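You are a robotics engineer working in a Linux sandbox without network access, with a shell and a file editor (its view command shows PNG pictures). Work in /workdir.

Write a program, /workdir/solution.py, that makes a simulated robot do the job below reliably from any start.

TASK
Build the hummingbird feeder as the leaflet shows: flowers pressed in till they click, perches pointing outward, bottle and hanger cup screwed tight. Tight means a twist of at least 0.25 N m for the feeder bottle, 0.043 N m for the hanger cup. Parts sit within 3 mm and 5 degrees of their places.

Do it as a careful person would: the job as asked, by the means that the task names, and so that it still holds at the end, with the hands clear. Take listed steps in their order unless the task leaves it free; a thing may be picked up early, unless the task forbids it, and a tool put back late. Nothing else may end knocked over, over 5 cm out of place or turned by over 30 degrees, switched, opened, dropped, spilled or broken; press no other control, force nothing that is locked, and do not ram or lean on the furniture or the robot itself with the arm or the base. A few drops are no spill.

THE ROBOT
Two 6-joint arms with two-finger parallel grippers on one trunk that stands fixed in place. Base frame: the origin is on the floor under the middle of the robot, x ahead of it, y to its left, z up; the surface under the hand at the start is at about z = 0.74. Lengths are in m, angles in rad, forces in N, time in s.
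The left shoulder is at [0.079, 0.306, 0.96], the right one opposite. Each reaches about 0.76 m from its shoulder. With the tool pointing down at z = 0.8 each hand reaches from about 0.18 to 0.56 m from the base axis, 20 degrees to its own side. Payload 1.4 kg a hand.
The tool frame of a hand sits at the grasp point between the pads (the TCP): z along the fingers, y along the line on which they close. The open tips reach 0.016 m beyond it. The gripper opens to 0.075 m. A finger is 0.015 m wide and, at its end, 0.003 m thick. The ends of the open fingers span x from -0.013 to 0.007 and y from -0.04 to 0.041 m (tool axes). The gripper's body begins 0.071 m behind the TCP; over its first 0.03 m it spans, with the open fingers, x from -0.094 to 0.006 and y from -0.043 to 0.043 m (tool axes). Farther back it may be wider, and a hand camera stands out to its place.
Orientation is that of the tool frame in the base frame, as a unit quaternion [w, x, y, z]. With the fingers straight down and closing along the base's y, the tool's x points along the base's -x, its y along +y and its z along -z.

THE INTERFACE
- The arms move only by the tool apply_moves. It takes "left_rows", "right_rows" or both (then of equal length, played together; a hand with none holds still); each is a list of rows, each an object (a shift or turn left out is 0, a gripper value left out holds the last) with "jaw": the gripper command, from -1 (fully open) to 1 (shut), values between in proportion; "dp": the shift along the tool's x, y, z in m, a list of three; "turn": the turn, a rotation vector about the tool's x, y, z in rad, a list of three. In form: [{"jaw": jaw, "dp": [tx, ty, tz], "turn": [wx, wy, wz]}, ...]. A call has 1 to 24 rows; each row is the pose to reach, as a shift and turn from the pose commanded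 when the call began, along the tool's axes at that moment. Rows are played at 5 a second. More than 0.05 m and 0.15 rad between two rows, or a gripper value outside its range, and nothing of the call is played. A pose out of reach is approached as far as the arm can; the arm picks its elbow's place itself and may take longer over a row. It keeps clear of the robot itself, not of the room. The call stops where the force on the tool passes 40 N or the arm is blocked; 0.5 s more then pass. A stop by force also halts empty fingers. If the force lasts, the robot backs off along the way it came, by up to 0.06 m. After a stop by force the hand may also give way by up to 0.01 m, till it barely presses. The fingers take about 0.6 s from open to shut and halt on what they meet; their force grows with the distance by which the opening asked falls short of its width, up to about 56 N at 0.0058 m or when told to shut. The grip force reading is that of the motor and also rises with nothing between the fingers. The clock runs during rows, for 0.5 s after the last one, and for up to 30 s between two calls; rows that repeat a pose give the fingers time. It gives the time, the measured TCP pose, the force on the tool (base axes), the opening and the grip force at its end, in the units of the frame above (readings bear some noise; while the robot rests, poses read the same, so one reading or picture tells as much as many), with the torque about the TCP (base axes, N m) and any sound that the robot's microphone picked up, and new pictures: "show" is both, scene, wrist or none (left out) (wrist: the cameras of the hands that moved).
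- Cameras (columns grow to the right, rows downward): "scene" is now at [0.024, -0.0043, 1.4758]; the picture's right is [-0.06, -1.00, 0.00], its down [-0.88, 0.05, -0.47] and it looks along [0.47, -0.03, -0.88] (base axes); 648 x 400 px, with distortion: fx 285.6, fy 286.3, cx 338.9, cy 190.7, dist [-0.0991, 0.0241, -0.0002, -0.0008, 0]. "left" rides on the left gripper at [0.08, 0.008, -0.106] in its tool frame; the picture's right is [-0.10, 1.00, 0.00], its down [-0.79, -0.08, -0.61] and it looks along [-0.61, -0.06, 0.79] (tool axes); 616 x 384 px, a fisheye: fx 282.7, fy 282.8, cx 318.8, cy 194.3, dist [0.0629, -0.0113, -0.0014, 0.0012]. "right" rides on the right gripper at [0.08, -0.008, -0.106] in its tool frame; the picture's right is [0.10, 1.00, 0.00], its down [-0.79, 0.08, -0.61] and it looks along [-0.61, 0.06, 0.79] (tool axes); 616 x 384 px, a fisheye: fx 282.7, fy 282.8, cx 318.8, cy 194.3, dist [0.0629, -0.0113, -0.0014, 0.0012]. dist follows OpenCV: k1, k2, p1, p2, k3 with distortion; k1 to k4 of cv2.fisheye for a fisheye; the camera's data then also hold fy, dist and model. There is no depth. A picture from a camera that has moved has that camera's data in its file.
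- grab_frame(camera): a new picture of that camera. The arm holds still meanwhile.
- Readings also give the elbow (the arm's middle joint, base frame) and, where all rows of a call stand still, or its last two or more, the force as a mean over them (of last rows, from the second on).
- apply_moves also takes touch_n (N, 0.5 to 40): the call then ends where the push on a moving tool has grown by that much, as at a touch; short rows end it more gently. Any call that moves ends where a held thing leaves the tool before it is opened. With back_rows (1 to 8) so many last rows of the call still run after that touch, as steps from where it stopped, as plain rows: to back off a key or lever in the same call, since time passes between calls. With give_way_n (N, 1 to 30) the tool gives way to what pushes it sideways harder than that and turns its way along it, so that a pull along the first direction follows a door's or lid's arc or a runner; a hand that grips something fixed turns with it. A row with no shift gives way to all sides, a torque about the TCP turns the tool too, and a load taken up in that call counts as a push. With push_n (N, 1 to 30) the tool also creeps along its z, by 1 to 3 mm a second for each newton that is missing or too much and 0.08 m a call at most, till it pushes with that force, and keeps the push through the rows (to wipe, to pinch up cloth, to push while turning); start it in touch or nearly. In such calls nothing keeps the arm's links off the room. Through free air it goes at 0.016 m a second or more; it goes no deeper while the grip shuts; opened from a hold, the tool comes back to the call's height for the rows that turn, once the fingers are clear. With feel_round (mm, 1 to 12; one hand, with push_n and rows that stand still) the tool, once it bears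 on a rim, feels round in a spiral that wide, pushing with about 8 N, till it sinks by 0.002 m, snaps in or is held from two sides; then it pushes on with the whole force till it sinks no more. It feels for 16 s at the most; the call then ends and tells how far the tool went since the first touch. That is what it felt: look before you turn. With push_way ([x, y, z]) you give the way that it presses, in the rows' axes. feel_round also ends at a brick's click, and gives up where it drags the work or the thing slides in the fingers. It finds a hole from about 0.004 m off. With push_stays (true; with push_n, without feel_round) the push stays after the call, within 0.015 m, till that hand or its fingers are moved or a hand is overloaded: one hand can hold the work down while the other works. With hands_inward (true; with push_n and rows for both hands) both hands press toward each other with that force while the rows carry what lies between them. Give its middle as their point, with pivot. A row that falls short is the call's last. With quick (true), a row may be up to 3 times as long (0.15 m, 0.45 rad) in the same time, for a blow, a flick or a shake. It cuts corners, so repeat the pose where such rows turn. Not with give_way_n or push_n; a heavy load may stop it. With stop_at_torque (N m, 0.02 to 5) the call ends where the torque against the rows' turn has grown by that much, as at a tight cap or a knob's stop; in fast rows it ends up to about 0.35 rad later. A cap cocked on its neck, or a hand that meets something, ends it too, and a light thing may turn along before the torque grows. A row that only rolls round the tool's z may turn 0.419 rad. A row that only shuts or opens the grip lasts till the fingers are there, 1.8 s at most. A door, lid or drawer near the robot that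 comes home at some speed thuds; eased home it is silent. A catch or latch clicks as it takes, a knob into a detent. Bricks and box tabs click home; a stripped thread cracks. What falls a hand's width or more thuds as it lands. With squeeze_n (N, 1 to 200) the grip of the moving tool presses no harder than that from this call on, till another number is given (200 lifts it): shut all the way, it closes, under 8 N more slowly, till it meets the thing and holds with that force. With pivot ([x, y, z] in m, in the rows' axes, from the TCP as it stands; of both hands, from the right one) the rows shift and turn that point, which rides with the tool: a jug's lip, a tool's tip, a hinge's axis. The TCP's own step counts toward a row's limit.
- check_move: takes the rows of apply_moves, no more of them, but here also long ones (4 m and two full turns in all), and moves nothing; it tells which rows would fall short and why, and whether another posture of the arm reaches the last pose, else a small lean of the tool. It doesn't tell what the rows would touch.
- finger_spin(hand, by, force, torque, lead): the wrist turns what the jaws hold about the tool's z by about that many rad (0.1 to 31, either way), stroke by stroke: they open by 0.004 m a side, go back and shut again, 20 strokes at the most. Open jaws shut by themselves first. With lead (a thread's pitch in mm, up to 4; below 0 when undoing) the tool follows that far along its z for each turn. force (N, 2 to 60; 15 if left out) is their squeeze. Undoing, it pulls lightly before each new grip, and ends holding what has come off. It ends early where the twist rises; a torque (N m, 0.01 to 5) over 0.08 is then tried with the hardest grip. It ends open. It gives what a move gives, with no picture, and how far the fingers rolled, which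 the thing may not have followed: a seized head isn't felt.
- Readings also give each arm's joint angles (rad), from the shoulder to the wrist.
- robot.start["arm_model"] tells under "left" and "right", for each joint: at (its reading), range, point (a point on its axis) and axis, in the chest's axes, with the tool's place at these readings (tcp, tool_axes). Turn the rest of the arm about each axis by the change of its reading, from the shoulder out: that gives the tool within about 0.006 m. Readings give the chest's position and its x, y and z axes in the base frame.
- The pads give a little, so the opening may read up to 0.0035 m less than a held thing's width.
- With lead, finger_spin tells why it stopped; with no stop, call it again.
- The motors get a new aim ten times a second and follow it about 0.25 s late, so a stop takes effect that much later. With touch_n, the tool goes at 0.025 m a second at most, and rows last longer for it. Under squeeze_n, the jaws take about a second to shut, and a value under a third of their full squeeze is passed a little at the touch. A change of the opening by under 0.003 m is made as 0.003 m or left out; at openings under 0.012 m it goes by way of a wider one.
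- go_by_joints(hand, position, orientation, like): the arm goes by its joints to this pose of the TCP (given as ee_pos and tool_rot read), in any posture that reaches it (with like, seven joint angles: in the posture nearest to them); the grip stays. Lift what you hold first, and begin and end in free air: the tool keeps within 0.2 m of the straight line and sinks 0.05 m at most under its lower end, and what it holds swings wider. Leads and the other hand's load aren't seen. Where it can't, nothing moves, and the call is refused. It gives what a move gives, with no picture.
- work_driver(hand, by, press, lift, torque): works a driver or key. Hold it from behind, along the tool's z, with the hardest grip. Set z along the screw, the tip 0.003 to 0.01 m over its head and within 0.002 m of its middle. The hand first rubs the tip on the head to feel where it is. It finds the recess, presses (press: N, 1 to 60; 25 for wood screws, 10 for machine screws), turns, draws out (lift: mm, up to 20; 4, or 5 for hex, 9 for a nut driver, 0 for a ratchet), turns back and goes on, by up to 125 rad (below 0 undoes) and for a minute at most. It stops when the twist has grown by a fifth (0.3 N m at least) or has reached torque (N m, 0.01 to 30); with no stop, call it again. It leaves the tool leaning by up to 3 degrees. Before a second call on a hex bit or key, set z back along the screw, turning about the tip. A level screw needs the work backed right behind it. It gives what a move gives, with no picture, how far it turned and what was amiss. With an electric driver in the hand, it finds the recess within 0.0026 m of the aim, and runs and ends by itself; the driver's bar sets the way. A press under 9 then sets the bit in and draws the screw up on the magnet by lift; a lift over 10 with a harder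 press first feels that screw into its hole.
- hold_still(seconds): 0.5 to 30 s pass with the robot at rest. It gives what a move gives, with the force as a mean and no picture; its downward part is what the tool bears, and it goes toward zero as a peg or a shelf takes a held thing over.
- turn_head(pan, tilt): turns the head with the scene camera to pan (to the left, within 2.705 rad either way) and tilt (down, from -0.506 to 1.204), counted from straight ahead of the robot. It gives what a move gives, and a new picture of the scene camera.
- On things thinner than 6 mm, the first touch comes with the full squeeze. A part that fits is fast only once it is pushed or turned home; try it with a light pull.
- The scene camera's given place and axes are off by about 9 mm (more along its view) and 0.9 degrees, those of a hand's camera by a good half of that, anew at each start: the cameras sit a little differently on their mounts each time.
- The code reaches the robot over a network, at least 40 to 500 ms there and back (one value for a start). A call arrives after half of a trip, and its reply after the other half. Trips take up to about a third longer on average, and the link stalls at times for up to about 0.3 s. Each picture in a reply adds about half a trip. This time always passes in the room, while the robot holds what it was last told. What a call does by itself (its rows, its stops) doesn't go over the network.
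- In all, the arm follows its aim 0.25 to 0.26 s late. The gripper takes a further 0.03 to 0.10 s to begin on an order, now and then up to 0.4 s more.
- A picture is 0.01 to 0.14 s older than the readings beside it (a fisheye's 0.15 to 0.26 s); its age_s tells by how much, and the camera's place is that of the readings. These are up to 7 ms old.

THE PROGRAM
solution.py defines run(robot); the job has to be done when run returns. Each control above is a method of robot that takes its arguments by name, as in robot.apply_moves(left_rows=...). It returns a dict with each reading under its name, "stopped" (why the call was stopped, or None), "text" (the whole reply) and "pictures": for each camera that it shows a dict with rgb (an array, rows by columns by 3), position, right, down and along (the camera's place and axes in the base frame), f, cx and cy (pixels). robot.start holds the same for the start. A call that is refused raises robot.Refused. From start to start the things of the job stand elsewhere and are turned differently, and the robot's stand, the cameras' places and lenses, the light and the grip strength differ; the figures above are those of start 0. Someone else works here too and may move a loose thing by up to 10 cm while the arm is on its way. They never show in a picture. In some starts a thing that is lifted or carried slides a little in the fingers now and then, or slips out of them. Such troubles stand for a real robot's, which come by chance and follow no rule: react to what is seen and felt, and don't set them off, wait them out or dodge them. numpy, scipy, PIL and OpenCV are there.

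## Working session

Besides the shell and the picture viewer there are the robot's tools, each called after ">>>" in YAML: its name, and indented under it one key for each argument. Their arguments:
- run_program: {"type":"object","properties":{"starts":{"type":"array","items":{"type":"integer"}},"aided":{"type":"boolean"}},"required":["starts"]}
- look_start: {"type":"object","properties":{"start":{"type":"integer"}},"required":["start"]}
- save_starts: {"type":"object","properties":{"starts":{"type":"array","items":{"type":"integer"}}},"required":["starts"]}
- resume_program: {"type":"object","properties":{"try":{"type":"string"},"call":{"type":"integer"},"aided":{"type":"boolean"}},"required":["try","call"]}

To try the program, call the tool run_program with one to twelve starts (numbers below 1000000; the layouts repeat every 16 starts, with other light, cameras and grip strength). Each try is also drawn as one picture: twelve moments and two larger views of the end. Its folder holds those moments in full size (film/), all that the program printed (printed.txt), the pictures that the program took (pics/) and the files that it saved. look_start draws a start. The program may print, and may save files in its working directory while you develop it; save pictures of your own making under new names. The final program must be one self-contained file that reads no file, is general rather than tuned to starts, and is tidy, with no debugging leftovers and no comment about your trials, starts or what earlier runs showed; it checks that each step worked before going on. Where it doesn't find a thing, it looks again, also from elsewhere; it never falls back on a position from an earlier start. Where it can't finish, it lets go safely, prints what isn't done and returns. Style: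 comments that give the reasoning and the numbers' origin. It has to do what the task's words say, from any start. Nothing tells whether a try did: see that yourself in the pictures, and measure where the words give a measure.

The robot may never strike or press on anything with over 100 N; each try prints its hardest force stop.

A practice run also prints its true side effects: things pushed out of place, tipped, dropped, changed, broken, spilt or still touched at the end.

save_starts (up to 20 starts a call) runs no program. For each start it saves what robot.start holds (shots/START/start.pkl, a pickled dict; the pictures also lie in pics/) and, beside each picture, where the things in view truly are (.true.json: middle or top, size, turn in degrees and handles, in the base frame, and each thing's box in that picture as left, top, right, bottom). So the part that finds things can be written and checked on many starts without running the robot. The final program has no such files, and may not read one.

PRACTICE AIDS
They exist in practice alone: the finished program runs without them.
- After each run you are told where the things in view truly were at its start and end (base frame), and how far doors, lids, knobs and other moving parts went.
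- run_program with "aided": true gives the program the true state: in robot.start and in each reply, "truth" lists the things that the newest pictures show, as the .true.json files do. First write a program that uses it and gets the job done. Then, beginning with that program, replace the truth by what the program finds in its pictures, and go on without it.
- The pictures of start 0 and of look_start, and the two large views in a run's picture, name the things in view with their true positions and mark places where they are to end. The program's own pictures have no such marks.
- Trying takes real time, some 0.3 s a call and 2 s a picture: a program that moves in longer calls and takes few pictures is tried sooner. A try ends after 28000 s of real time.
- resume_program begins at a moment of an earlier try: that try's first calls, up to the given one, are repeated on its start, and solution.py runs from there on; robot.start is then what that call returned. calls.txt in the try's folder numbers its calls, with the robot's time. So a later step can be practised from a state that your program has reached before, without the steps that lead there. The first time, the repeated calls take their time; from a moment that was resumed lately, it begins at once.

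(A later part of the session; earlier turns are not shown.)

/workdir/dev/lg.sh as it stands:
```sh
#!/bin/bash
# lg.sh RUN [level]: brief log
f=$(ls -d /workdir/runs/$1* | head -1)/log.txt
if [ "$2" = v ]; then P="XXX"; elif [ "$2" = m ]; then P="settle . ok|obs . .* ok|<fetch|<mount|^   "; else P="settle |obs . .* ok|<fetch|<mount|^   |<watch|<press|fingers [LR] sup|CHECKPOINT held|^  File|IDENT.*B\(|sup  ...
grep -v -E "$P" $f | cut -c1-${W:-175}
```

```bash
cd /workdir/tmp/m; W=230 /workdir/dev/lg.sh 032 v | grep -v -E "settle . ok|<press|obs . basin ok" | sed -E 's/ F \[[^]]*\] Tz [-0-9.]+//; s/hand //; s/lag.*//'
```

```text
span [-80.  10.] [0.565 0.513 1.341 1.233 1.515 1.735]
[1134] relax (375.5 37.5 199.2 | yaw -113.1 tilt 178.4) w 45.0 read F [-0.5, 0.7, -0.8] M [-0.09, -0.06, -0.01] 
[1135] press (375.7 38.1 198.5 | yaw -113.1 tilt 178.6) w 45.0 read F [-0.8, -0.3, 2.9] M [0.0, -0.09, -0.01] 
[1136] a -30 tot 30 (374.3 37.4 197.8 | yaw -143.0 tilt 178.3) w 45.0 read F [-1.9, 1.6, 2.0] M [0.01, -0.04, 0.02] 
[1137] a -60 tot 60 (374.4 38.1 197.6 | yaw -173.1 tilt 178.0) w 45.0 read F [-1.6, 1.7, 2.4] M [-0.08, -0.06, 0.03] 
basin (375.1 37.4 1.4 | yaw -138.9 tilt 0.3)
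[1148] regrip a 0 (375.3 37.8 196.6 | yaw -113.2 tilt 178.6) w 45.0 read F [-1.8, 0.6, 0.4] M [0.0, -0.05, 0.03] 
[1148] CHECKPOINT regrip t=2185 cpu=8
[1149] press (375.3 38.2 196.0 | yaw -113.2 tilt 178.7) w 45.0 read F [-0.6, 0.9, 1.6] M [-0.01, -0.03, 0.0] 
[1150] a -30 tot 90 (375.3 38.2 195.5 | yaw -142.8 tilt 178.3) w 45.0 read F [-0.2, 1.3, 3.1] M [0.07, 0.08, 0.02] 
[1151] a -60 tot 120 (375.9 38.4 195.6 | yaw -172.9 tilt 178.6) w 45.0 read F [0.4, -0.1, 4.3] M [0.01, 0.04, 0.05] 
basin (375.1 37.5 1.4 | yaw -138.9 tilt 0.3)
[1157] regrip a 0 (374.8 37.4 195.0 | yaw -113.4 tilt 178.7) w 45.4 read F [-1.7, -0.5, 1.0] M [-0.02, 0.01, -0.01] 
[1157] CHECKPOINT regrip t=2204 cpu=11
[1158] press (375.3 37.8 194.7 | yaw -113.4 tilt 178.7) w 45.4 read F [0.8, 0.1, 3.5] M [0.0, 0.04, 0.0] 
[1159] a -30 tot 150 (375.6 38.3 194.3 | yaw -143.1 tilt 178.4) w 45.4 read F [-1.3, 0.7, 2.1] M [-0.09, -0.13, -0.01] 
[1160] a -60 tot 180 (376.4 38.5 194.1 | yaw -172.9 tilt 178.5) w 45.4 read F [-2.0, 0.6, 2.3] M [-0.05, -0.03, 0.03] 
basin (375.0 37.6 1.3 | yaw -138.9 tilt 0.3)
[1169] regrip a 0 (375.7 37.2 193.6 | yaw -113.3 tilt 178.8) w 45.2 read F [-0.8, 0.5, -0.1] M [-0.01, -0.04, 0.04] 
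[1169] CHECKPOINT regrip t=2227 cpu=13
[1170] press (375.8 37.6 193.0 | yaw -113.3 tilt 178.9) w 45.2 read F [-1.2, 0.4, 2.4] M [-0.04, -0.07, 0.03] 
[1171] a -30 tot 210 (376.2 37.6 192.7 | yaw -142.9 tilt 178.3) w 45.2 read F [0.2, 0.2, 1.4] M [0.06, -0.01, 0.04] 
[1172] a -60 tot 240 (377.5 38.3 192.6 | yaw -172.8 tilt 178.9) w 45.2 read F [-0.1, -0.7, 2.5] M [0.09, 0.04, 0.04] 
basin (375.0 37.6 1.3 | yaw -138.9 tilt 0.4)
[1178] regrip a 0 (376.0 38.1 193.0 | yaw -113.4 tilt 178.6) w 45.2 read F [0.1, 1.0, 0.0] M [0.0, 0.02, 0.01] 
[1178] CHECKPOINT regrip t=2246 cpu=16
[1179] press (376.3 38.5 192.4 | yaw -113.4 tilt 178.8) w 45.2 read F [0.4, 0.4, 2.3] M [0.02, 0.0, 0.04] 
[1180] a -30 tot 270 (376.9 38.5 192.0 | yaw -142.7 tilt 178.5) w 45.2 read F [-1.1, 1.0, 2.0] M [0.11, 0.02, -0.01] 
[1181] a -60 tot 300 (377.5 38.0 192.0 | yaw -172.7 tilt 179.0) w 45.2 read F [-1.1, 1.1, 2.8] M [-0.06, 0.06, 0.02] 
basin (375.0 37.6 1.3 | yaw -138.9 tilt 0.4)
[1187] regrip a 0 (375.5 37.1 191.2 | yaw -113.6 tilt 178.6) w 45.4 read F [0.0, -0.1, -0.2] M [-0.04, -0.01, -0.01] 
[1187] CHECKPOINT regrip t=2263 cpu=17
[1188] press (376.2 38.4 190.7 | yaw -113.4 tilt 178.7) w 45.4 read F [0.1, -0.5, 2.2] M [-0.02, 0.0, 0.01] 
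[1189] a -30 tot 330 (376.8 38.2 190.2 | yaw -142.9 tilt 178.6) w 45.4 read F [-1.0, 1.8, 3.1] M [-0.11, -0.05, 0.03] 
[1190] a -60 tot 360 (377.0 38.1 190.1 | yaw -172.6 tilt 179.0) w 45.4 read F [-0.3, 0.7, 3.5] M [0.08, 0.12, 0.01] 
basin (375.0 37.6 1.2 | yaw -138.9 tilt 0.4)
[1199] regrip a 0 (376.7 37.8 191.6 | yaw -113.1 tilt 178.9) w 45.0 read F [0.1, -0.3, 0.3] M [0.03, -0.05, -0.01] 
[1199] CHECKPOINT regrip t=2286 cpu=20
[1200] press (376.7 38.5 190.6 | yaw -113.1 tilt 179.0) w 45.0 read F [-2.0, 0.5, 1.1] M [-0.04, -0.04, -0.04] 
[1201] a -30 tot 390 (376.8 38.3 190.3 | yaw -142.8 tilt 178.5) w 45.0 read F [-0.8, 1.5, 3.1] M [0.06, 0.17, -0.03] 
[1202] a -60 tot 420 (377.1 38.0 190.1 | yaw -173.2 tilt 179.1) w 44.8 read F [-1.1, 1.2, 2.8] M [-0.03, -0.05, 0.02] 
basin (374.9 37.6 1.2 | yaw -138.9 tilt 0.4)
[1209] regrip a 0 (376.3 37.5 190.6 | yaw -113.7 tilt 178.9) w 45.2 read F [-0.9, -0.3, 0.2] M [-0.01, -0.02, 0.05] 
[1209] CHECKPOINT regrip t=2306 cpu=22
[1210] press (376.1 38.1 189.9 | yaw -113.6 tilt 179.0) w 45.2 read F [-0.5, 0.0, 1.7] M [-0.02, -0.02, 0.0] 
[1211] a -30 tot 450 (376.5 37.7 189.6 | yaw -142.7 tilt 178.4) w 45.2 read F [-1.0, 1.5, 2.1] M [0.08, 0.02, 0.05] 
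[1212] a -60 tot 480 (377.6 38.1 189.5 | yaw -172.9 tilt 178.9) w 45.2 read F [-0.5, 0.2, 2.8] M [0.2, 0.1, 0.04] 
basin (374.9 37.6 1.2 | yaw -139.0 tilt 0.4)
[1219] regrip a 0 (376.3 36.9 188.0 | yaw -113.7 tilt 178.7) w 45.4 read F [-0.4, 0.7, 0.9] M [0.03, -0.04, -0.01] 
[1219] CHECKPOINT regrip t=2326 cpu=25
[1220] press (376.9 37.9 187.1 | yaw -113.6 tilt 178.8) w 45.4 read F [-0.2, 0.3, 3.7] M [-0.02, -0.03, 0.0] 
[1221] a -30 tot 510 (376.8 37.7 187.0 | yaw -142.9 tilt 178.3) w 45.4 read F [-2.0, 1.6, 2.0] M [-0.08, -0.07, 0.04] 
[1222] a -60 tot 540 (377.1 37.7 186.8 | yaw -173.0 tilt 178.8) w 45.4 read F [-1.5, 1.6, 2.1] M [-0.14, 0.02, 0.01] 
basin (375.0 37.5 1.2 | yaw -139.0 tilt 0.4)
[1229] regrip a 0 (376.3 37.2 185.3 | yaw -113.4 tilt 179.0) w 45.0 read F [0.4, 0.1, -0.9] M [-0.03, 0.0, 0.0] 
[1229] CHECKPOINT regrip t=2346 cpu=27
```

```bash
cd /workdir; ls dev dev/src; wc -l dev/src/*; cat solution.py; cat dev/exp1.py
```

```text
dev:
__pycache__
batch.py
bfit.py
bfit2.py
body.py
build.py
bv.py
bv2.py
cal1.py
cal2.py
cal3.py
dimfit.py
dims.py
dims2.py
ed.py
exp1.py
geo.py
kin.py
kin0.py
lay.py
lg.sh
load.py
mock.py
models.py
ov.py
rb.py
sheet.py
sol.py
src
t1.py
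t2.py
t3.py
t4.py
t5.py
t6.py
t7.py
t8.py
wrap.py
zoom.py

dev/src:
10_frames.py
20_shapes.py
30_vision.py
40_belief.py
50_arm.py
55_kinds.py
60_scene.py
70_motion.py
75_finder.py
80_plans.py
85_handling.py
87_sliding.py
90_job.py
   111 dev/src/10_frames.py
   211 dev/src/20_shapes.py
   277 dev/src/30_vision.py
    70 dev/src/40_belief.py
   370 dev/src/50_arm.py
   108 dev/src/55_kinds.py
   212 dev/src/60_scene.py
   138 dev/src/70_motion.py
   149 dev/src/75_finder.py
   153 dev/src/80_plans.py
   189 dev/src/85_handling.py
    66 dev/src/87_sliding.py
   115 dev/src/90_job.py
  2169 total
import sys; sys.path.insert(0,'/workdir/dev')
from exp1 import *
def run(robot):
    job=begin(robot,Job,'/workdir/runs/031_start11/ck/1133.pkl')
    try:
        arm=job.left;spot=job.right;cup=job.cup
        start=arm.pose();lo,hi=span(job,arm,start);log('span',np.degrees([lo,hi]),arm.q)
        arm.relax();rep(job,arm,'relax')
        a=0;y0=None;total=0
        for k in range(9):
            arm.press(arm.pose()[:3,3],-3.5*Z);rep(job,arm,'press')
            while a-30*DEG>lo:
                stroke(job,arm,start,a,a-30*DEG,3.5);a-=30*DEG;total+=30;rep(job,arm,'a %.0f tot %d'%(np.degrees(a),total))
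                if total%60==0 or abs(arm.twist)>.08:
                    job.observe(arm.view(),job.basin);log('basin',ps(job.basin.pose()))
                    p=job.basin.pose();y=np.arctan2(p[1,0],p[0,0]);y0=y if y0 is None else y0
                    if abs((y-y0+np.pi)%(2*np.pi)-np.pi)>20*DEG: checkpoint('turned');return
            arm.relax();arm.set_jaw(0.06);arm.held=None;cup.known=False
            n=int((hi-a)/(30*DEG))*30*DEG
            stroke(job,arm,start,a,a+n,0);a+=n
            tgt=about(start[:3,3],a)@start;tgt[2,3]=arm.pose()[2,3]
            arm.settle(np.eye(4),tgt,FOR_GRIP)
            arm.relax();arm.set_jaw(0,squeeze_n=15);rep(job,arm,'regrip a %.0f'%np.degrees(a))
            checkpoint('regrip')
    except Exception:
        log(traceback.format_exc()); print('EXC')
from wrap import *
import wrap
def about(point,angles): return shift(*point)@turn(Z,angles)@shift(*-point)
def rep(job,arm,tag):
    p=arm.pose();F,T=arm.exerted(p[:3,3]);L=wrap.P.last
    log(f'[{wrap.P.n}] {tag} hand {ps(p)} w {arm.width*1e3:.1f} F {F} Tz {T[2]:.3f} read F {L[arm.side+"_force"]} M {L[arm.side+"_moment"]} lag {(arm.aim-arm.q)*1e3}')
def span(job,arm,pose):
    a=np.arange(-360,361,5)*DEG
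    q=arm.solve(about(pose[:3,3],a)@pose)
    ok=(leeway(q)>0.08)
    i=j=72
    while i>0 and ok[i-1] and abs(q[i-1]-q[i]).max()<.5: i-=1
    while j<144 and ok[j+1] and abs(q[j+1]-q[j]).max()<.5: j+=1
    return a[i],a[j]
def stroke(job,arm,start,a0,a1,push,torque=0):
    n=int(abs(a1-a0)/0.1)+2
    poses=about(start[:3,3],a0+eased(n)*(a1-a0))@start
    poses[:,2,3]=arm.pose()[2,3]
    q=arm.solve_near(poses);aims,_=arm.leading(q)
    q=np.vstack([q,q[-1:]])
    arm.play(arm.spaced(aims+arm.winding(q,start[:3,3],-push*Z,-torque*Z)))
```

```bash
cd /workdir/dev/src; cat 10_frames.py 50_arm.py
```

```text
"""Build the hummingbird feeder: cover, three flowers, three perches, bottle, hanger cup.

The arms' readings are off by millimetres and degrees, the fits are below a millimetre.  So every
part has a shape model whose outline is fitted to the hand cameras' pictures, and one Kalman filter
estimates the parts' poses together with the errors of the arms and cameras.  Grasps, hand-overs
and paths are searched in that estimate.  Lengths are in m, except that shapes are drawn in mm.
"""
from collections import namedtuple
from itertools import islice

import cv2
import numpy as np
from scipy import fft, ndimage
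from scipy.spatial import Delaunay, cKDTree
from scipy.spatial.transform import Rotation

MM = 0.001
DEG = np.pi / 180
TABLE = 0.74
X, Y, Z = np.eye(3)


class Failed(Exception):
    """A step did not work; the caller may try it another way."""


class Changed(Failed):
    """A thing has turned out to lie otherwise than was planned for."""


# ---------------------------------------------------------------- frames (4 x 4, or stacks of them)

def unit(v):
    return v / (np.linalg.norm(v, axis=-1, keepdims=True) + 1e-15)


def ramp(value, zero, one):
    return np.clip((value - zero) / (one - zero), 0, 1)


def frame(rotation=np.eye(3), place=(0, 0, 0)):
    rotation, place = np.asarray(rotation), np.asarray(place)
    out = np.zeros(np.broadcast_shapes(rotation.shape[:-2], place.shape[:-1]) + (4, 4))
    out[..., :3, :3], out[..., :3, 3], out[..., 3, 3] = rotation, place, 1
    return out


def shift(x=0.0, y=0.0, z=0.0):
    return frame(place=np.stack(np.broadcast_arrays(x, y, z), -1))


def turn(axis, angle):
    cross = np.cross(np.eye(3), axis)
    angle = np.asarray(angle, float)[..., None, None]
    return frame(np.eye(3) + np.sin(angle) * cross + (1 - np.cos(angle)) * (cross @ cross))


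def inverse(pose):
    back = np.swapaxes(pose[..., :3, :3], -1, -2)
    return frame(back, -(back @ pose[..., :3, 3:])[..., 0])


def apply(pose, points):
    return np.atleast_2d(points) @ np.swapaxes(pose[..., :3, :3], -1, -2) + pose[..., None, :3, 3]


def to_twist(pose):
    """The shift and the rotation vector of a pose, as six numbers."""
    return np.concatenate([pose[..., :3, 3], Rotation.from_matrix(pose[..., :3, :3]).as_rotvec()], -1)


def from_twist(twist):
    return frame(Rotation.from_rotvec(twist[..., 3:]).as_matrix(), twist[..., :3])


def adjoint(pose):
    """Turns a small motion given in the pose's own axes into one about the base frame's origin."""
    rotation = pose[:3, :3]
    return np.block([[rotation, np.cross(np.eye(3), pose[:3, 3]) @ rotation], [np.zeros((3, 3)), rotation]])


def angle_between(a, b):
    trace = (a[..., :3, :3] * b[..., :3, :3]).sum((-1, -2))
    return np.arccos(np.clip((trace - 1) / 2, -1, 1))


def facing(direction):
    """Frames whose z points along the given unit vectors."""
    direction = np.asarray(direction, float)
    return turn(Z, np.arctan2(direction[..., 1], direction[..., 0])) @ turn(Y, np.arccos(direction[..., 2]))


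def circle(count, period=2 * np.pi):
    return np.arange(count) * period / count


def combos(*stacks):
    """The product of one frame from each stack, for every choice."""
    out = np.eye(4)[None]
    for stack in stacks:
        out = (out[:, None] @ np.reshape(stack, (1, -1, 4, 4))).reshape(-1, 4, 4)
    return out


def all_turns(directions, rolls, period=2 * np.pi):
    """Evenly spread orientations: z along a Fibonacci spiral, with several rolls about it."""
    k = np.arange(directions)
    return combos(turn(Z, k * np.pi * (3 - 5 ** 0.5)) @ turn(Y, np.arccos(1 - 2 * k / (directions - 1))),
                  turn(Z, circle(rolls, period)))


# ---------------------------------------------------------------- the arms

# Link lengths and joint ranges are those of robot.start["arm_model"], without its dummy third joint.
UPPER_ARM, FOREARM, WRIST, TOOL = 0.264, (0.245, 0.06), 0.074, (0.044, 0.1663)
LOWEST = np.array([-2.583, -1.536, 0.035, -1.536, 0.035, -2.059])
HIGHEST = np.array([3.019, 2.059, 3.054, 1.536, 3.107, 2.059])
# From the readings while pressing on the table: each joint's spring (N m / rad), and how far it stays
# behind its aim through friction (rad).
STIFFNESS = np.array([80, 80, 80, 10, 10, 10.0])
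FRICTION = np.array([3.5, 11.5, 9, 6, 6, 5]) * 1e-3
PLAY = 0.003  # half the first joint's backlash; gravity keeps the others' to one side
# Rough link masses (link, centre, kg): only the trend of the sag matters, its size is estimated.
MASSES = ((1, (0, 0, 0.13), 1.2), (2, (0.12, 0, 0.05), 0.9), (3, (0.05, 0, 0.03), 0.45), (4, (0, 0, 0), 0.35),
          (5, (-0.03, 0, -0.1), 0.8))
DOWN = turn(Y, np.pi)
# What the error model leaves unexplained at one posture.
WOBBLE = spread(0.7 * MM, 0.004)


def link_frames(sign, q):
    """The six link frames (the last is the tool's) over the arm's foot; sign is 1 for the right arm."""
    q = np.moveaxis(q, -1, 0)
    steps = (shift(z=0.04) @ turn(Z, sign * q[0]), shift(0.02) @ turn(Y, q[1]),
             shift(z=UPPER_ARM) @ turn(Y, q[2] - np.pi / 2), shift(FOREARM[0], 0, FOREARM[1]) @ turn(Y, q[3]),
             shift(WRIST) @ turn(Z, sign * (np.pi / 2 - q[4])),
             turn(X, sign * q[5]) @ turn(Y, np.pi / 2) @ shift(TOOL[0], 0, TOOL[1]))
    frames = [steps[0]]
    for step in steps[1:]:
        frames.append(frames[-1] @ step)
    return np.stack(frames, -3)


def joint_motions(sign, frames):
    """For each joint the motion that one rad gives (..., 6 components, 6 joints), about the frames' origin."""
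    axes = np.stack([sign * frames[..., 0, :3, 2], frames[..., 1, :3, 1], frames[..., 2, :3, 1], frames[..., 3, :3, 1],
                     -sign * frames[..., 4, :3, 2], sign * frames[..., 4, :3, 0]], -2)
    return np.swapaxes(np.concatenate([np.cross(frames[..., :3, 3][..., [0, 1, 2, 3, 4, 4], :], axes), axes], -1), -1, -2)


def joints_for(sign, pose):
    """Inverse kinematics, elbow up; NaN where the arm is too short."""
    wrist = apply(pose, np.array([-TOOL[0], 0, -TOOL[1]]))[..., 0, :]
    swing = np.arctan2(wrist[..., 1], wrist[..., 0])
    local = turn(Z, -swing) @ pose
    yaw, pitch = np.arcsin(np.clip(local[..., 1, 2], -1, 1)), np.arctan2(-local[..., 2, 2], local[..., 0, 2])
    out = np.hypot(wrist[..., 0], wrist[..., 1]) - 0.02 - WRIST * np.cos(pitch)
    up = wrist[..., 2] - 0.04 + WRIST * np.sin(pitch)
    span, fore = np.hypot(out, up), np.hypot(*FOREARM)
    with np.errstate(invalid="ignore"):
        shoulder = np.arctan2(out, up) - np.arccos((UPPER_ARM ** 2 + span ** 2 - fore ** 2) / (2 * UPPER_ARM * span))
        elbow = np.arccos((span ** 2 - UPPER_ARM ** 2 - fore ** 2) / (2 * UPPER_ARM * fore))
    elbow = elbow + np.arctan2(FOREARM[1], FOREARM[0])
    roll = turn(Z, -yaw) @ turn(Y, -pitch) @ local
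    return np.stack([sign * swing, shoulder, elbow, (pitch - shoulder - elbow + 1.5 * np.pi) % (2 * np.pi) - np.pi,
                     np.pi / 2 - sign * yaw, sign * np.arctan2(roll[..., 2, 1], roll[..., 1, 1])], -1)


def leeway(q):
    """How far (rad) a posture is from a joint's end, a straight elbow or the wrist's gimbal lock."""
    low, high = LOWEST + [0, 0, 0.45, 0, 0.15, 0], HIGHEST - [0, 0, 0, 0, 0.15, 0]
    return np.nan_to_num(np.minimum(q - low, high - q).min(-1), nan=-9)


class Joints(Node):
    """The chain from foot to tool.  Estimated for each joint: offset, sag under load, backlash."""

    def __init__(self, belief, foot, sign):
        # Offsets (rad), sag (rad / N m), backlash (rad) and the first joint's play, from fits to many views.
        usual = np.r_[np.zeros(6), 0, 0.4, 1.2, 3, 2, 2, 0, 0, 0, 2, 1, 0, 2.5] * 1e-3
        super().__init__(belief, foot, usual, np.r_[25, 15, 15, 35, 25, 35, 0, 0.5, 1.2, 2.5, 2.5, 2.5, 0, 0, 0, 2, 2, 1.5, 1.2] * 1e-3)
        self.sign, self.read, self.play, self.known = sign, np.zeros(6), 0.0, (None, None, None, None)

    def causes(self, q):
        """(..., 6, 19): what each estimated quantity adds to each joint's angle at these readings."""
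        frames = link_frames(self.sign, q)
        motions, load = joint_motions(self.sign, frames), np.zeros(q.shape)
        for link, centre, mass in MASSES:
            place = apply(frames[..., link, :, :], np.array(centre))[..., 0, :]
            rise = motions[..., 2, :] + motions[..., 3, :] * place[..., 1:2] - motions[..., 4, :] * place[..., :1]
            load -= 9.8 * mass * rise * (np.arange(6) <= link)
        eye = np.eye(6) + 0 * q[..., None]
        return np.concatenate([eye, eye * load[..., None], eye * np.tanh(load / 0.05)[..., None],
                               -eye[..., :1] * self.play_at(q)[..., None, None]], -1)

    def play_at(self, q):
        return np.clip(self.play + (q[..., 0] - self.read[0]) / PLAY, -1, 1)

    def frames(self, q):
        return self.parent.pose() @ link_frames(self.sign, q + self.causes(q) @ self.value)

    def pose(self):
        inputs = (self.read, self.value, self.parent.value)
        if any(new is not old for new, old in zip(inputs, self.known)):
            self.known = inputs + (self.frames(self.read)[5],)
        return self.known[3]

    def motions(self):
        return joint_motions(self.sign, self.frames(self.read)) @ self.causes(self.read)

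    def drift(self):
        return self.value - self.prior

    def step(self, change):
        self.value = self.value + change


def camera_pose(picture):
    u, _, v = np.linalg.svd(np.c_[picture["right"], picture["down"], picture["along"]])
    return frame(u @ v, picture["position"])


def eased(count):
    t = np.arange(1, count + 1) / count
    return t * t * (3 - 2 * t)


class Arm:
    """One arm: where its hand truly is, and moves that allow for its soft, sticky joints."""

    def __init__(self, robot, belief, side):
        self.robot, self.side, self.sign = robot, side, 1 if side == "right" else -1
        self.origin = shift(0.06, -0.3 * self.sign, 0.92)
        self.foot = Node(belief, None, self.origin, spread(2 * MM, (0.012, 0.02, 0.001)))
        self.joints = Joints(belief, self.foot, self.sign)
        self.hand = Node(belief, self.joints, np.eye(4), WOBBLE)
        self.held, self.span, self.jaw, self.heard = None, 0.0, FULL_OPENING, ""
        self.note(robot.start)
        self.aim, self.lags = self.q, np.array([-FRICTION, FRICTION])
        picture = robot.start["pictures"][side]
        self.camera = Node(belief, self.hand, inverse(self.read_pose(self.q)) @ camera_pose(picture),
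                           spread((4 * MM, 4 * MM, 10 * MM), 0.01))
        self.cast = colour_cast(picture["rgb"])

    @property
    def q(self):
        return self.joints.read

    def pose(self):
        return self.hand.pose()

    def read_pose(self, q):
        return self.origin @ link_frames(self.sign, q)[..., 5, :, :]

    def note(self, reply):
        """Take in a reply's readings.  The position is the steadiest of them, so it refines the angles."""
        q = np.delete(reply[self.side + "_joint angles"], 2)
        told = frame(Rotation.from_quat(np.roll(reply[self.side + "_tool_rot"], -1)).as_matrix(), reply[self.side + "_ee_pos"])
        frames = self.origin @ link_frames(self.sign, q)
        weights = 1 / spread(0.12 * MM, 0.001)
        rows = weights[:, None] * (adjoint(inverse(frames[5])) @ joint_motions(self.sign, frames))
        q = q + np.linalg.solve(rows.T @ rows + np.eye(6) / 0.0006 ** 2, rows.T @ (weights * to_twist(inverse(frames[5]) @ told)))
        # The unexplained error belongs to a posture: it fades as the arm moves on, and a new one comes.
        keep = np.exp(-abs(q - self.q).max() / 0.4)
        covariance = self.hand.belief.covariance
        covariance[self.hand.slot] *= keep
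        covariance[:, self.hand.slot] *= keep
        self.hand.loosen(WOBBLE * np.sqrt(1.03 - keep ** 2))
        self.hand.value = self.hand.prior = from_twist(keep * to_twist(self.hand.value))
        self.joints.play, self.joints.read = self.joints.play_at(q), q
        self.width = reply[self.side + "_width"]
        self.force, self.twist = np.array(reply[self.side + "_force"]), reply[self.side + "_moment"][2]
        self.heard += reply.get("text", "")

    def solve(self, poses):
        """The readings at which the hand truly has these poses."""
        true = joints_for(self.sign, inverse(self.foot.pose()) @ poses)
        q = true - self.joints.value[:6]
        good = leeway(q) > -0.1
        for _ in range(2):
            q[good] = true[good] - self.joints.causes(q[good]) @ self.joints.value
        return q

    def solve_near(self, poses):
        """The same close to the present posture, where the hand's present error holds too."""
        return self.solve(poses @ inverse(self.hand.value))

    def rows(self, aims):
        twists, last = to_twist(inverse(self.read_pose(self.aim)) @ self.read_pose(aims)), np.zeros(3)
        for twist in twists:  # past half a turn, a rotation vector has to run on and not flip
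            twist[3:] = last = min(twist[3:], twist[3:] - 2 * np.pi * unit(twist[3:]), key=lambda way: np.linalg.norm(way - last))
        return {self.side + "_rows": [{"dp": t[:3].tolist(), "turn": t[3:].tolist(), "jaw": 1 - 2 * self.jaw / FULL_OPENING}
                                      for t in twists]}

    def allowed(self, corners):
        """Whether the robot, which keeps clear of itself, would go through these postures."""
        postures = np.vstack([np.linspace(a, b, 24 // len(corners) + 1)[1:] for a, b in zip([self.q] + corners, corners)])
        try:
            return "short" not in self.robot.check_move(**self.rows(postures))["text"]
        except self.robot.Refused:
            return True  # too long to be checked in one go; play notices a row that falls short

    def play(self, aims, **options):
        """Send the joints' aims as rows.  Raises Failed if the robot stops or falls short on the way."""
        for some in np.array_split(aims, (len(aims) + 19) // 20):
            reply = self.robot.apply_moves(**self.rows(some), **options)
            self.note(reply)
            self.aim = some[-1]
            if reply["stopped"] or "out of reach" in reply["text"]:
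                self.take_aim()
                raise Failed(f"the {self.side} arm stopped: {reply['stopped'] or 'out of reach'}")

    def take_aim(self):
        """After a stop the robot's commanded pose is unknown: command the present one outright."""
        for _ in range(4):
            self.aim, pose = self.q, self.read_pose(self.q)
            try:
                return self.note(self.robot.go_by_joints(
                    hand=self.side, position=pose[:3, 3].tolist(), like=np.insert(self.q, 2, 0).tolist(),
                    orientation=np.roll(Rotation.from_matrix(pose[:3, :3]).as_quat(), 1).tolist()))
            except self.robot.Refused:  # too near the robot itself: up and away from it first
                away = pose[:3, :3].T @ [0.006, -0.004 * self.sign, 0.01]
                self.note(self.robot.apply_moves(**{self.side + "_rows": [{"dp": away.tolist()}]}))

    def learn_lags(self, before, sure):
        """Joints that have just come to rest from a free move show by how much they stay behind their aim."""
        moved, lag = self.q - before, np.clip(self.aim - self.q - self.bearing(self.q), -2 * FRICTION, 2 * FRICTION)
        for row, way in enumerate((-1, 1)):
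            self.lags[row] += 0.25 * (lag - self.lags[row]) * ((way * moved > 0.004) & (way * sure > 0.99) & (way * lag > 0))

    def bearing(self, q):
        """How far the joints' aims have to lead to bear the held part."""
        if not self.held:
            return np.zeros(6)
        return self.winding(q, apply(self.read_pose(q) @ self.held.value, self.held.shape.centre)[0], self.held.kind.weight * Z)

    def lead(self, ways, q=None):
        """What to add to the joints' aims so that they arrive, moving these ways (-1 to 1)."""
        return self.lags.mean(0) + ways * (self.lags[1] - self.lags[0]) / 2 + self.bearing(self.q if q is None else q)

    def spaced(self, aims):
        """The aims, with more between them wherever a step would pass a row's limits (0.05 m, 0.15 rad)."""
        out, last = [], self.aim
        for aim in aims:
            step = to_twist(inverse(self.read_pose(last)) @ self.read_pose(aim))
            count = int(max(np.linalg.norm(step[:3]) / 0.044, np.linalg.norm(step[3:]) / 0.135)) + 1
            out += list(np.linspace(last, aim, count + 1)[1:])
            last = aim
        return np.array(out)

    def leading(self, postures):
        """Aims for these postures, each joint's leading by its friction in the way that it moves; and the last ways."""
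        ways = np.clip((self.aim - self.q - self.lead(0)) / (self.lead(1) - self.lead(0)), -1, 1)
        aims, last = [], self.q
        for q in postures:
            ways = np.clip(ways + (q - last) / 0.001, -1, 1)
            aims.append(q + self.lead(ways, q))
            last = q
        return np.array(aims + aims[-1:]), ways

    def follow(self, postures):
        start, (aims, ways) = self.q, self.leading(postures)
        self.play(self.spaced(aims))
        self.learn_lags(start, ways)

    def winding(self, postures, point, force, torque=np.zeros(3)):
        """How far each joint's aim has to lead for the hand to exert this force at a point, and this torque."""
        return np.r_[force, torque + np.cross(point, force)] @ joint_motions(self.sign, self.joints.frames(postures)) / STIFFNESS

    def exerted(self, point):
        """The force at a point and the torque about it that the springs now exert, give or take their friction."""
        wrench = np.linalg.solve(joint_motions(self.sign, self.joints.frames(self.q)).T, STIFFNESS * (self.aim - self.q))
        return wrench[:3], wrench[3:] - np.cross(point, wrench[:3])

    def settle(self, held, target, allowed, tries=5):
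        """Bring a frame that rides on the hand to a target, within what is allowed along and about its axes.

        The big joints stick and then jump by 2 mm or so, so the wrist makes the last, small corrections.
        """
        extra = np.zeros(6)
        for _ in range(tries):
            pose = self.pose() @ held
            miss = to_twist(inverse(pose) @ target) / allowed
            if abs(miss).max() < 1:
                return True
            rows = adjoint(inverse(pose)) @ joint_motions(self.sign, self.joints.frames(self.q)) / allowed[:, None]
            for moving in (np.arange(6) > 2, np.ones(6, bool)):
                some = rows * moving
                step = np.linalg.solve(some.T @ some + np.eye(6) / 0.02 ** 2, some.T @ miss)
                if abs(rows @ step - miss).max() < 0.7:
                    break
            way, before = np.sign(step) * (abs(step) > 0.001), self.q
            extra = np.where(extra * way > 0, extra, 0)
            aim = self.q + step * abs(way) + self.lead(way) + extra
            self.play(self.spaced([(self.aim + aim) / 2, aim, aim]))
            extra += np.where(abs(self.q - before) < 0.3 * abs(step), way * 0.25 * FRICTION, 0)
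        return abs(to_twist(inverse(self.pose() @ held) @ target) / allowed).max() < 1

    def travel(self, corners):
        """Straight in joint space from corner to corner, slowing at each so that the lag cuts none."""
        postures, last = [], self.q
        for q in corners:
            poses = self.read_pose(np.linspace(last, q, 9))
            steps = to_twist(inverse(poses[:-1]) @ poses[1:])
            count = 12 * max(np.linalg.norm(steps[:, :3], axis=1).max() / 0.04, np.linalg.norm(steps[:, 3:], axis=1).max() / 0.13)
            postures += list(last + eased(int(count) + 2)[:, None] * (q - last))
            last = q
        self.follow(postures)

    def line_to(self, pose, count):
        start = self.pose()
        return self.solve_near(start @ from_twist(eased(count)[:, None] * to_twist(inverse(start) @ pose)))

    def glide(self, pose, pace=0.008):
        """In a straight line, at about that many m a row."""
        step = to_twist(inverse(self.pose()) @ pose)
        postures = self.line_to(pose, int(max(np.linalg.norm(step[:3]) / pace, np.linalg.norm(step[3:]) / 0.07)) + 2)
        if leeway(postures).min() < -0.02:
            raise Failed(f"the {self.side} arm cannot reach that far")
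        self.follow(postures)

    def relax(self):
        """Aim where the joints are, so that they press on nothing."""
        aim = self.q + self.lead(0)
        self.play(self.spaced([(self.aim + aim) / 2, aim]))

    def press(self, point, force):
        """Push with a force at a point of the hand, building it up over a second."""
        aim = self.q + self.lead(0) + self.winding(self.q, point, force)
        try:
            self.play(self.spaced(self.aim + eased(5)[:, None] * (aim - self.aim)))
        except Failed:
            pass  # a hard push counts as a blocked arm; what it has done shows in the part

    def set_jaw(self, opening, **options):
        self.jaw = float(np.clip(opening, 0, FULL_OPENING))
        self.play(self.aim[None], **options)

    def view(self):
        return View(self.robot.grab_frame(camera=self.side)["pictures"][self.side], self.camera, self.cast)


def finger_spheres():
    """(x, y from the pad's plane, z, radius) of spheres that fill one finger."""
    out = []
    for z in (14, 11, 8, 4, 0, -5, -10, -16, -23, -31, -41, -53):
        x, inner, outer = (np.interp(z, FINGER[:, 0], FINGER[:, k]) for k in (1, 2, 3))
        r = (outer - inner) / 2
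        count = int((FINGER_EDGE - x - 2 * r) / max(1.6 * r, 3.2)) + 2
        out += [(along, inner + r, z, r) for along in np.linspace(x + r, FINGER_EDGE - r, count)]
    return np.array(out) * MM


FINGER_SPHERES = finger_spheres()
# Finger slide, roll housing and camera with its stalk (tool frame), and the links (link, x, z, radius), in mm.
BODY_SPHERES = np.array([(x, y, -84, 20) for x in (-80, -56, -32, -8) for y in (-30, 0, 30)]
                        + [(-44, 0, z, 37) for z in (-115, -145, -175, -200)]
                        + [(10, 0, -122, 16), (35, 0, -124, 14), (60, 0, -122, 14), (88, 0, -118, 27)]) * MM
LINK_SPHERES = ([(1, 0, z, 50) for z in (130, 200, 264)] + [(2, x, 60, 48) for x in (40, 90, 140, 190, 245)]
                + [(3, 37, 20, 48), (3, 74, 35, 48)])


def hand_spheres(opening):
    finger = FINGER_SPHERES + [0, opening / 2, 0, 0]
    return np.vstack([finger, finger * [1, -1, 1, 1], BODY_SPHERES])


def arm_spheres(frames, opening):
    """Centres (..., n, 3) and radii of spheres round the whole arm."""
    hand = hand_spheres(opening)
    links = [apply(frames[..., link, :, :], np.array([x, 0, z]) * MM) for link, x, z, _ in LINK_SPHERES]
    return (np.concatenate([apply(frames[..., 5, :, :], hand[:, :3])] + links, -2),
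            np.r_[hand[:, 3], [r * MM for *_, r in LINK_SPHERES]])


def gaps(centres, radii, other_centres, other_radii):
    """For each of the first spheres, the gap to the nearest of the others."""
    squares = (centres ** 2).sum(-1)[..., None] + (other_centres ** 2).sum(-1) - 2 * centres @ other_centres.T
    return (np.sqrt(np.maximum(squares, 0)) - other_radii).min(-1) - radii
```

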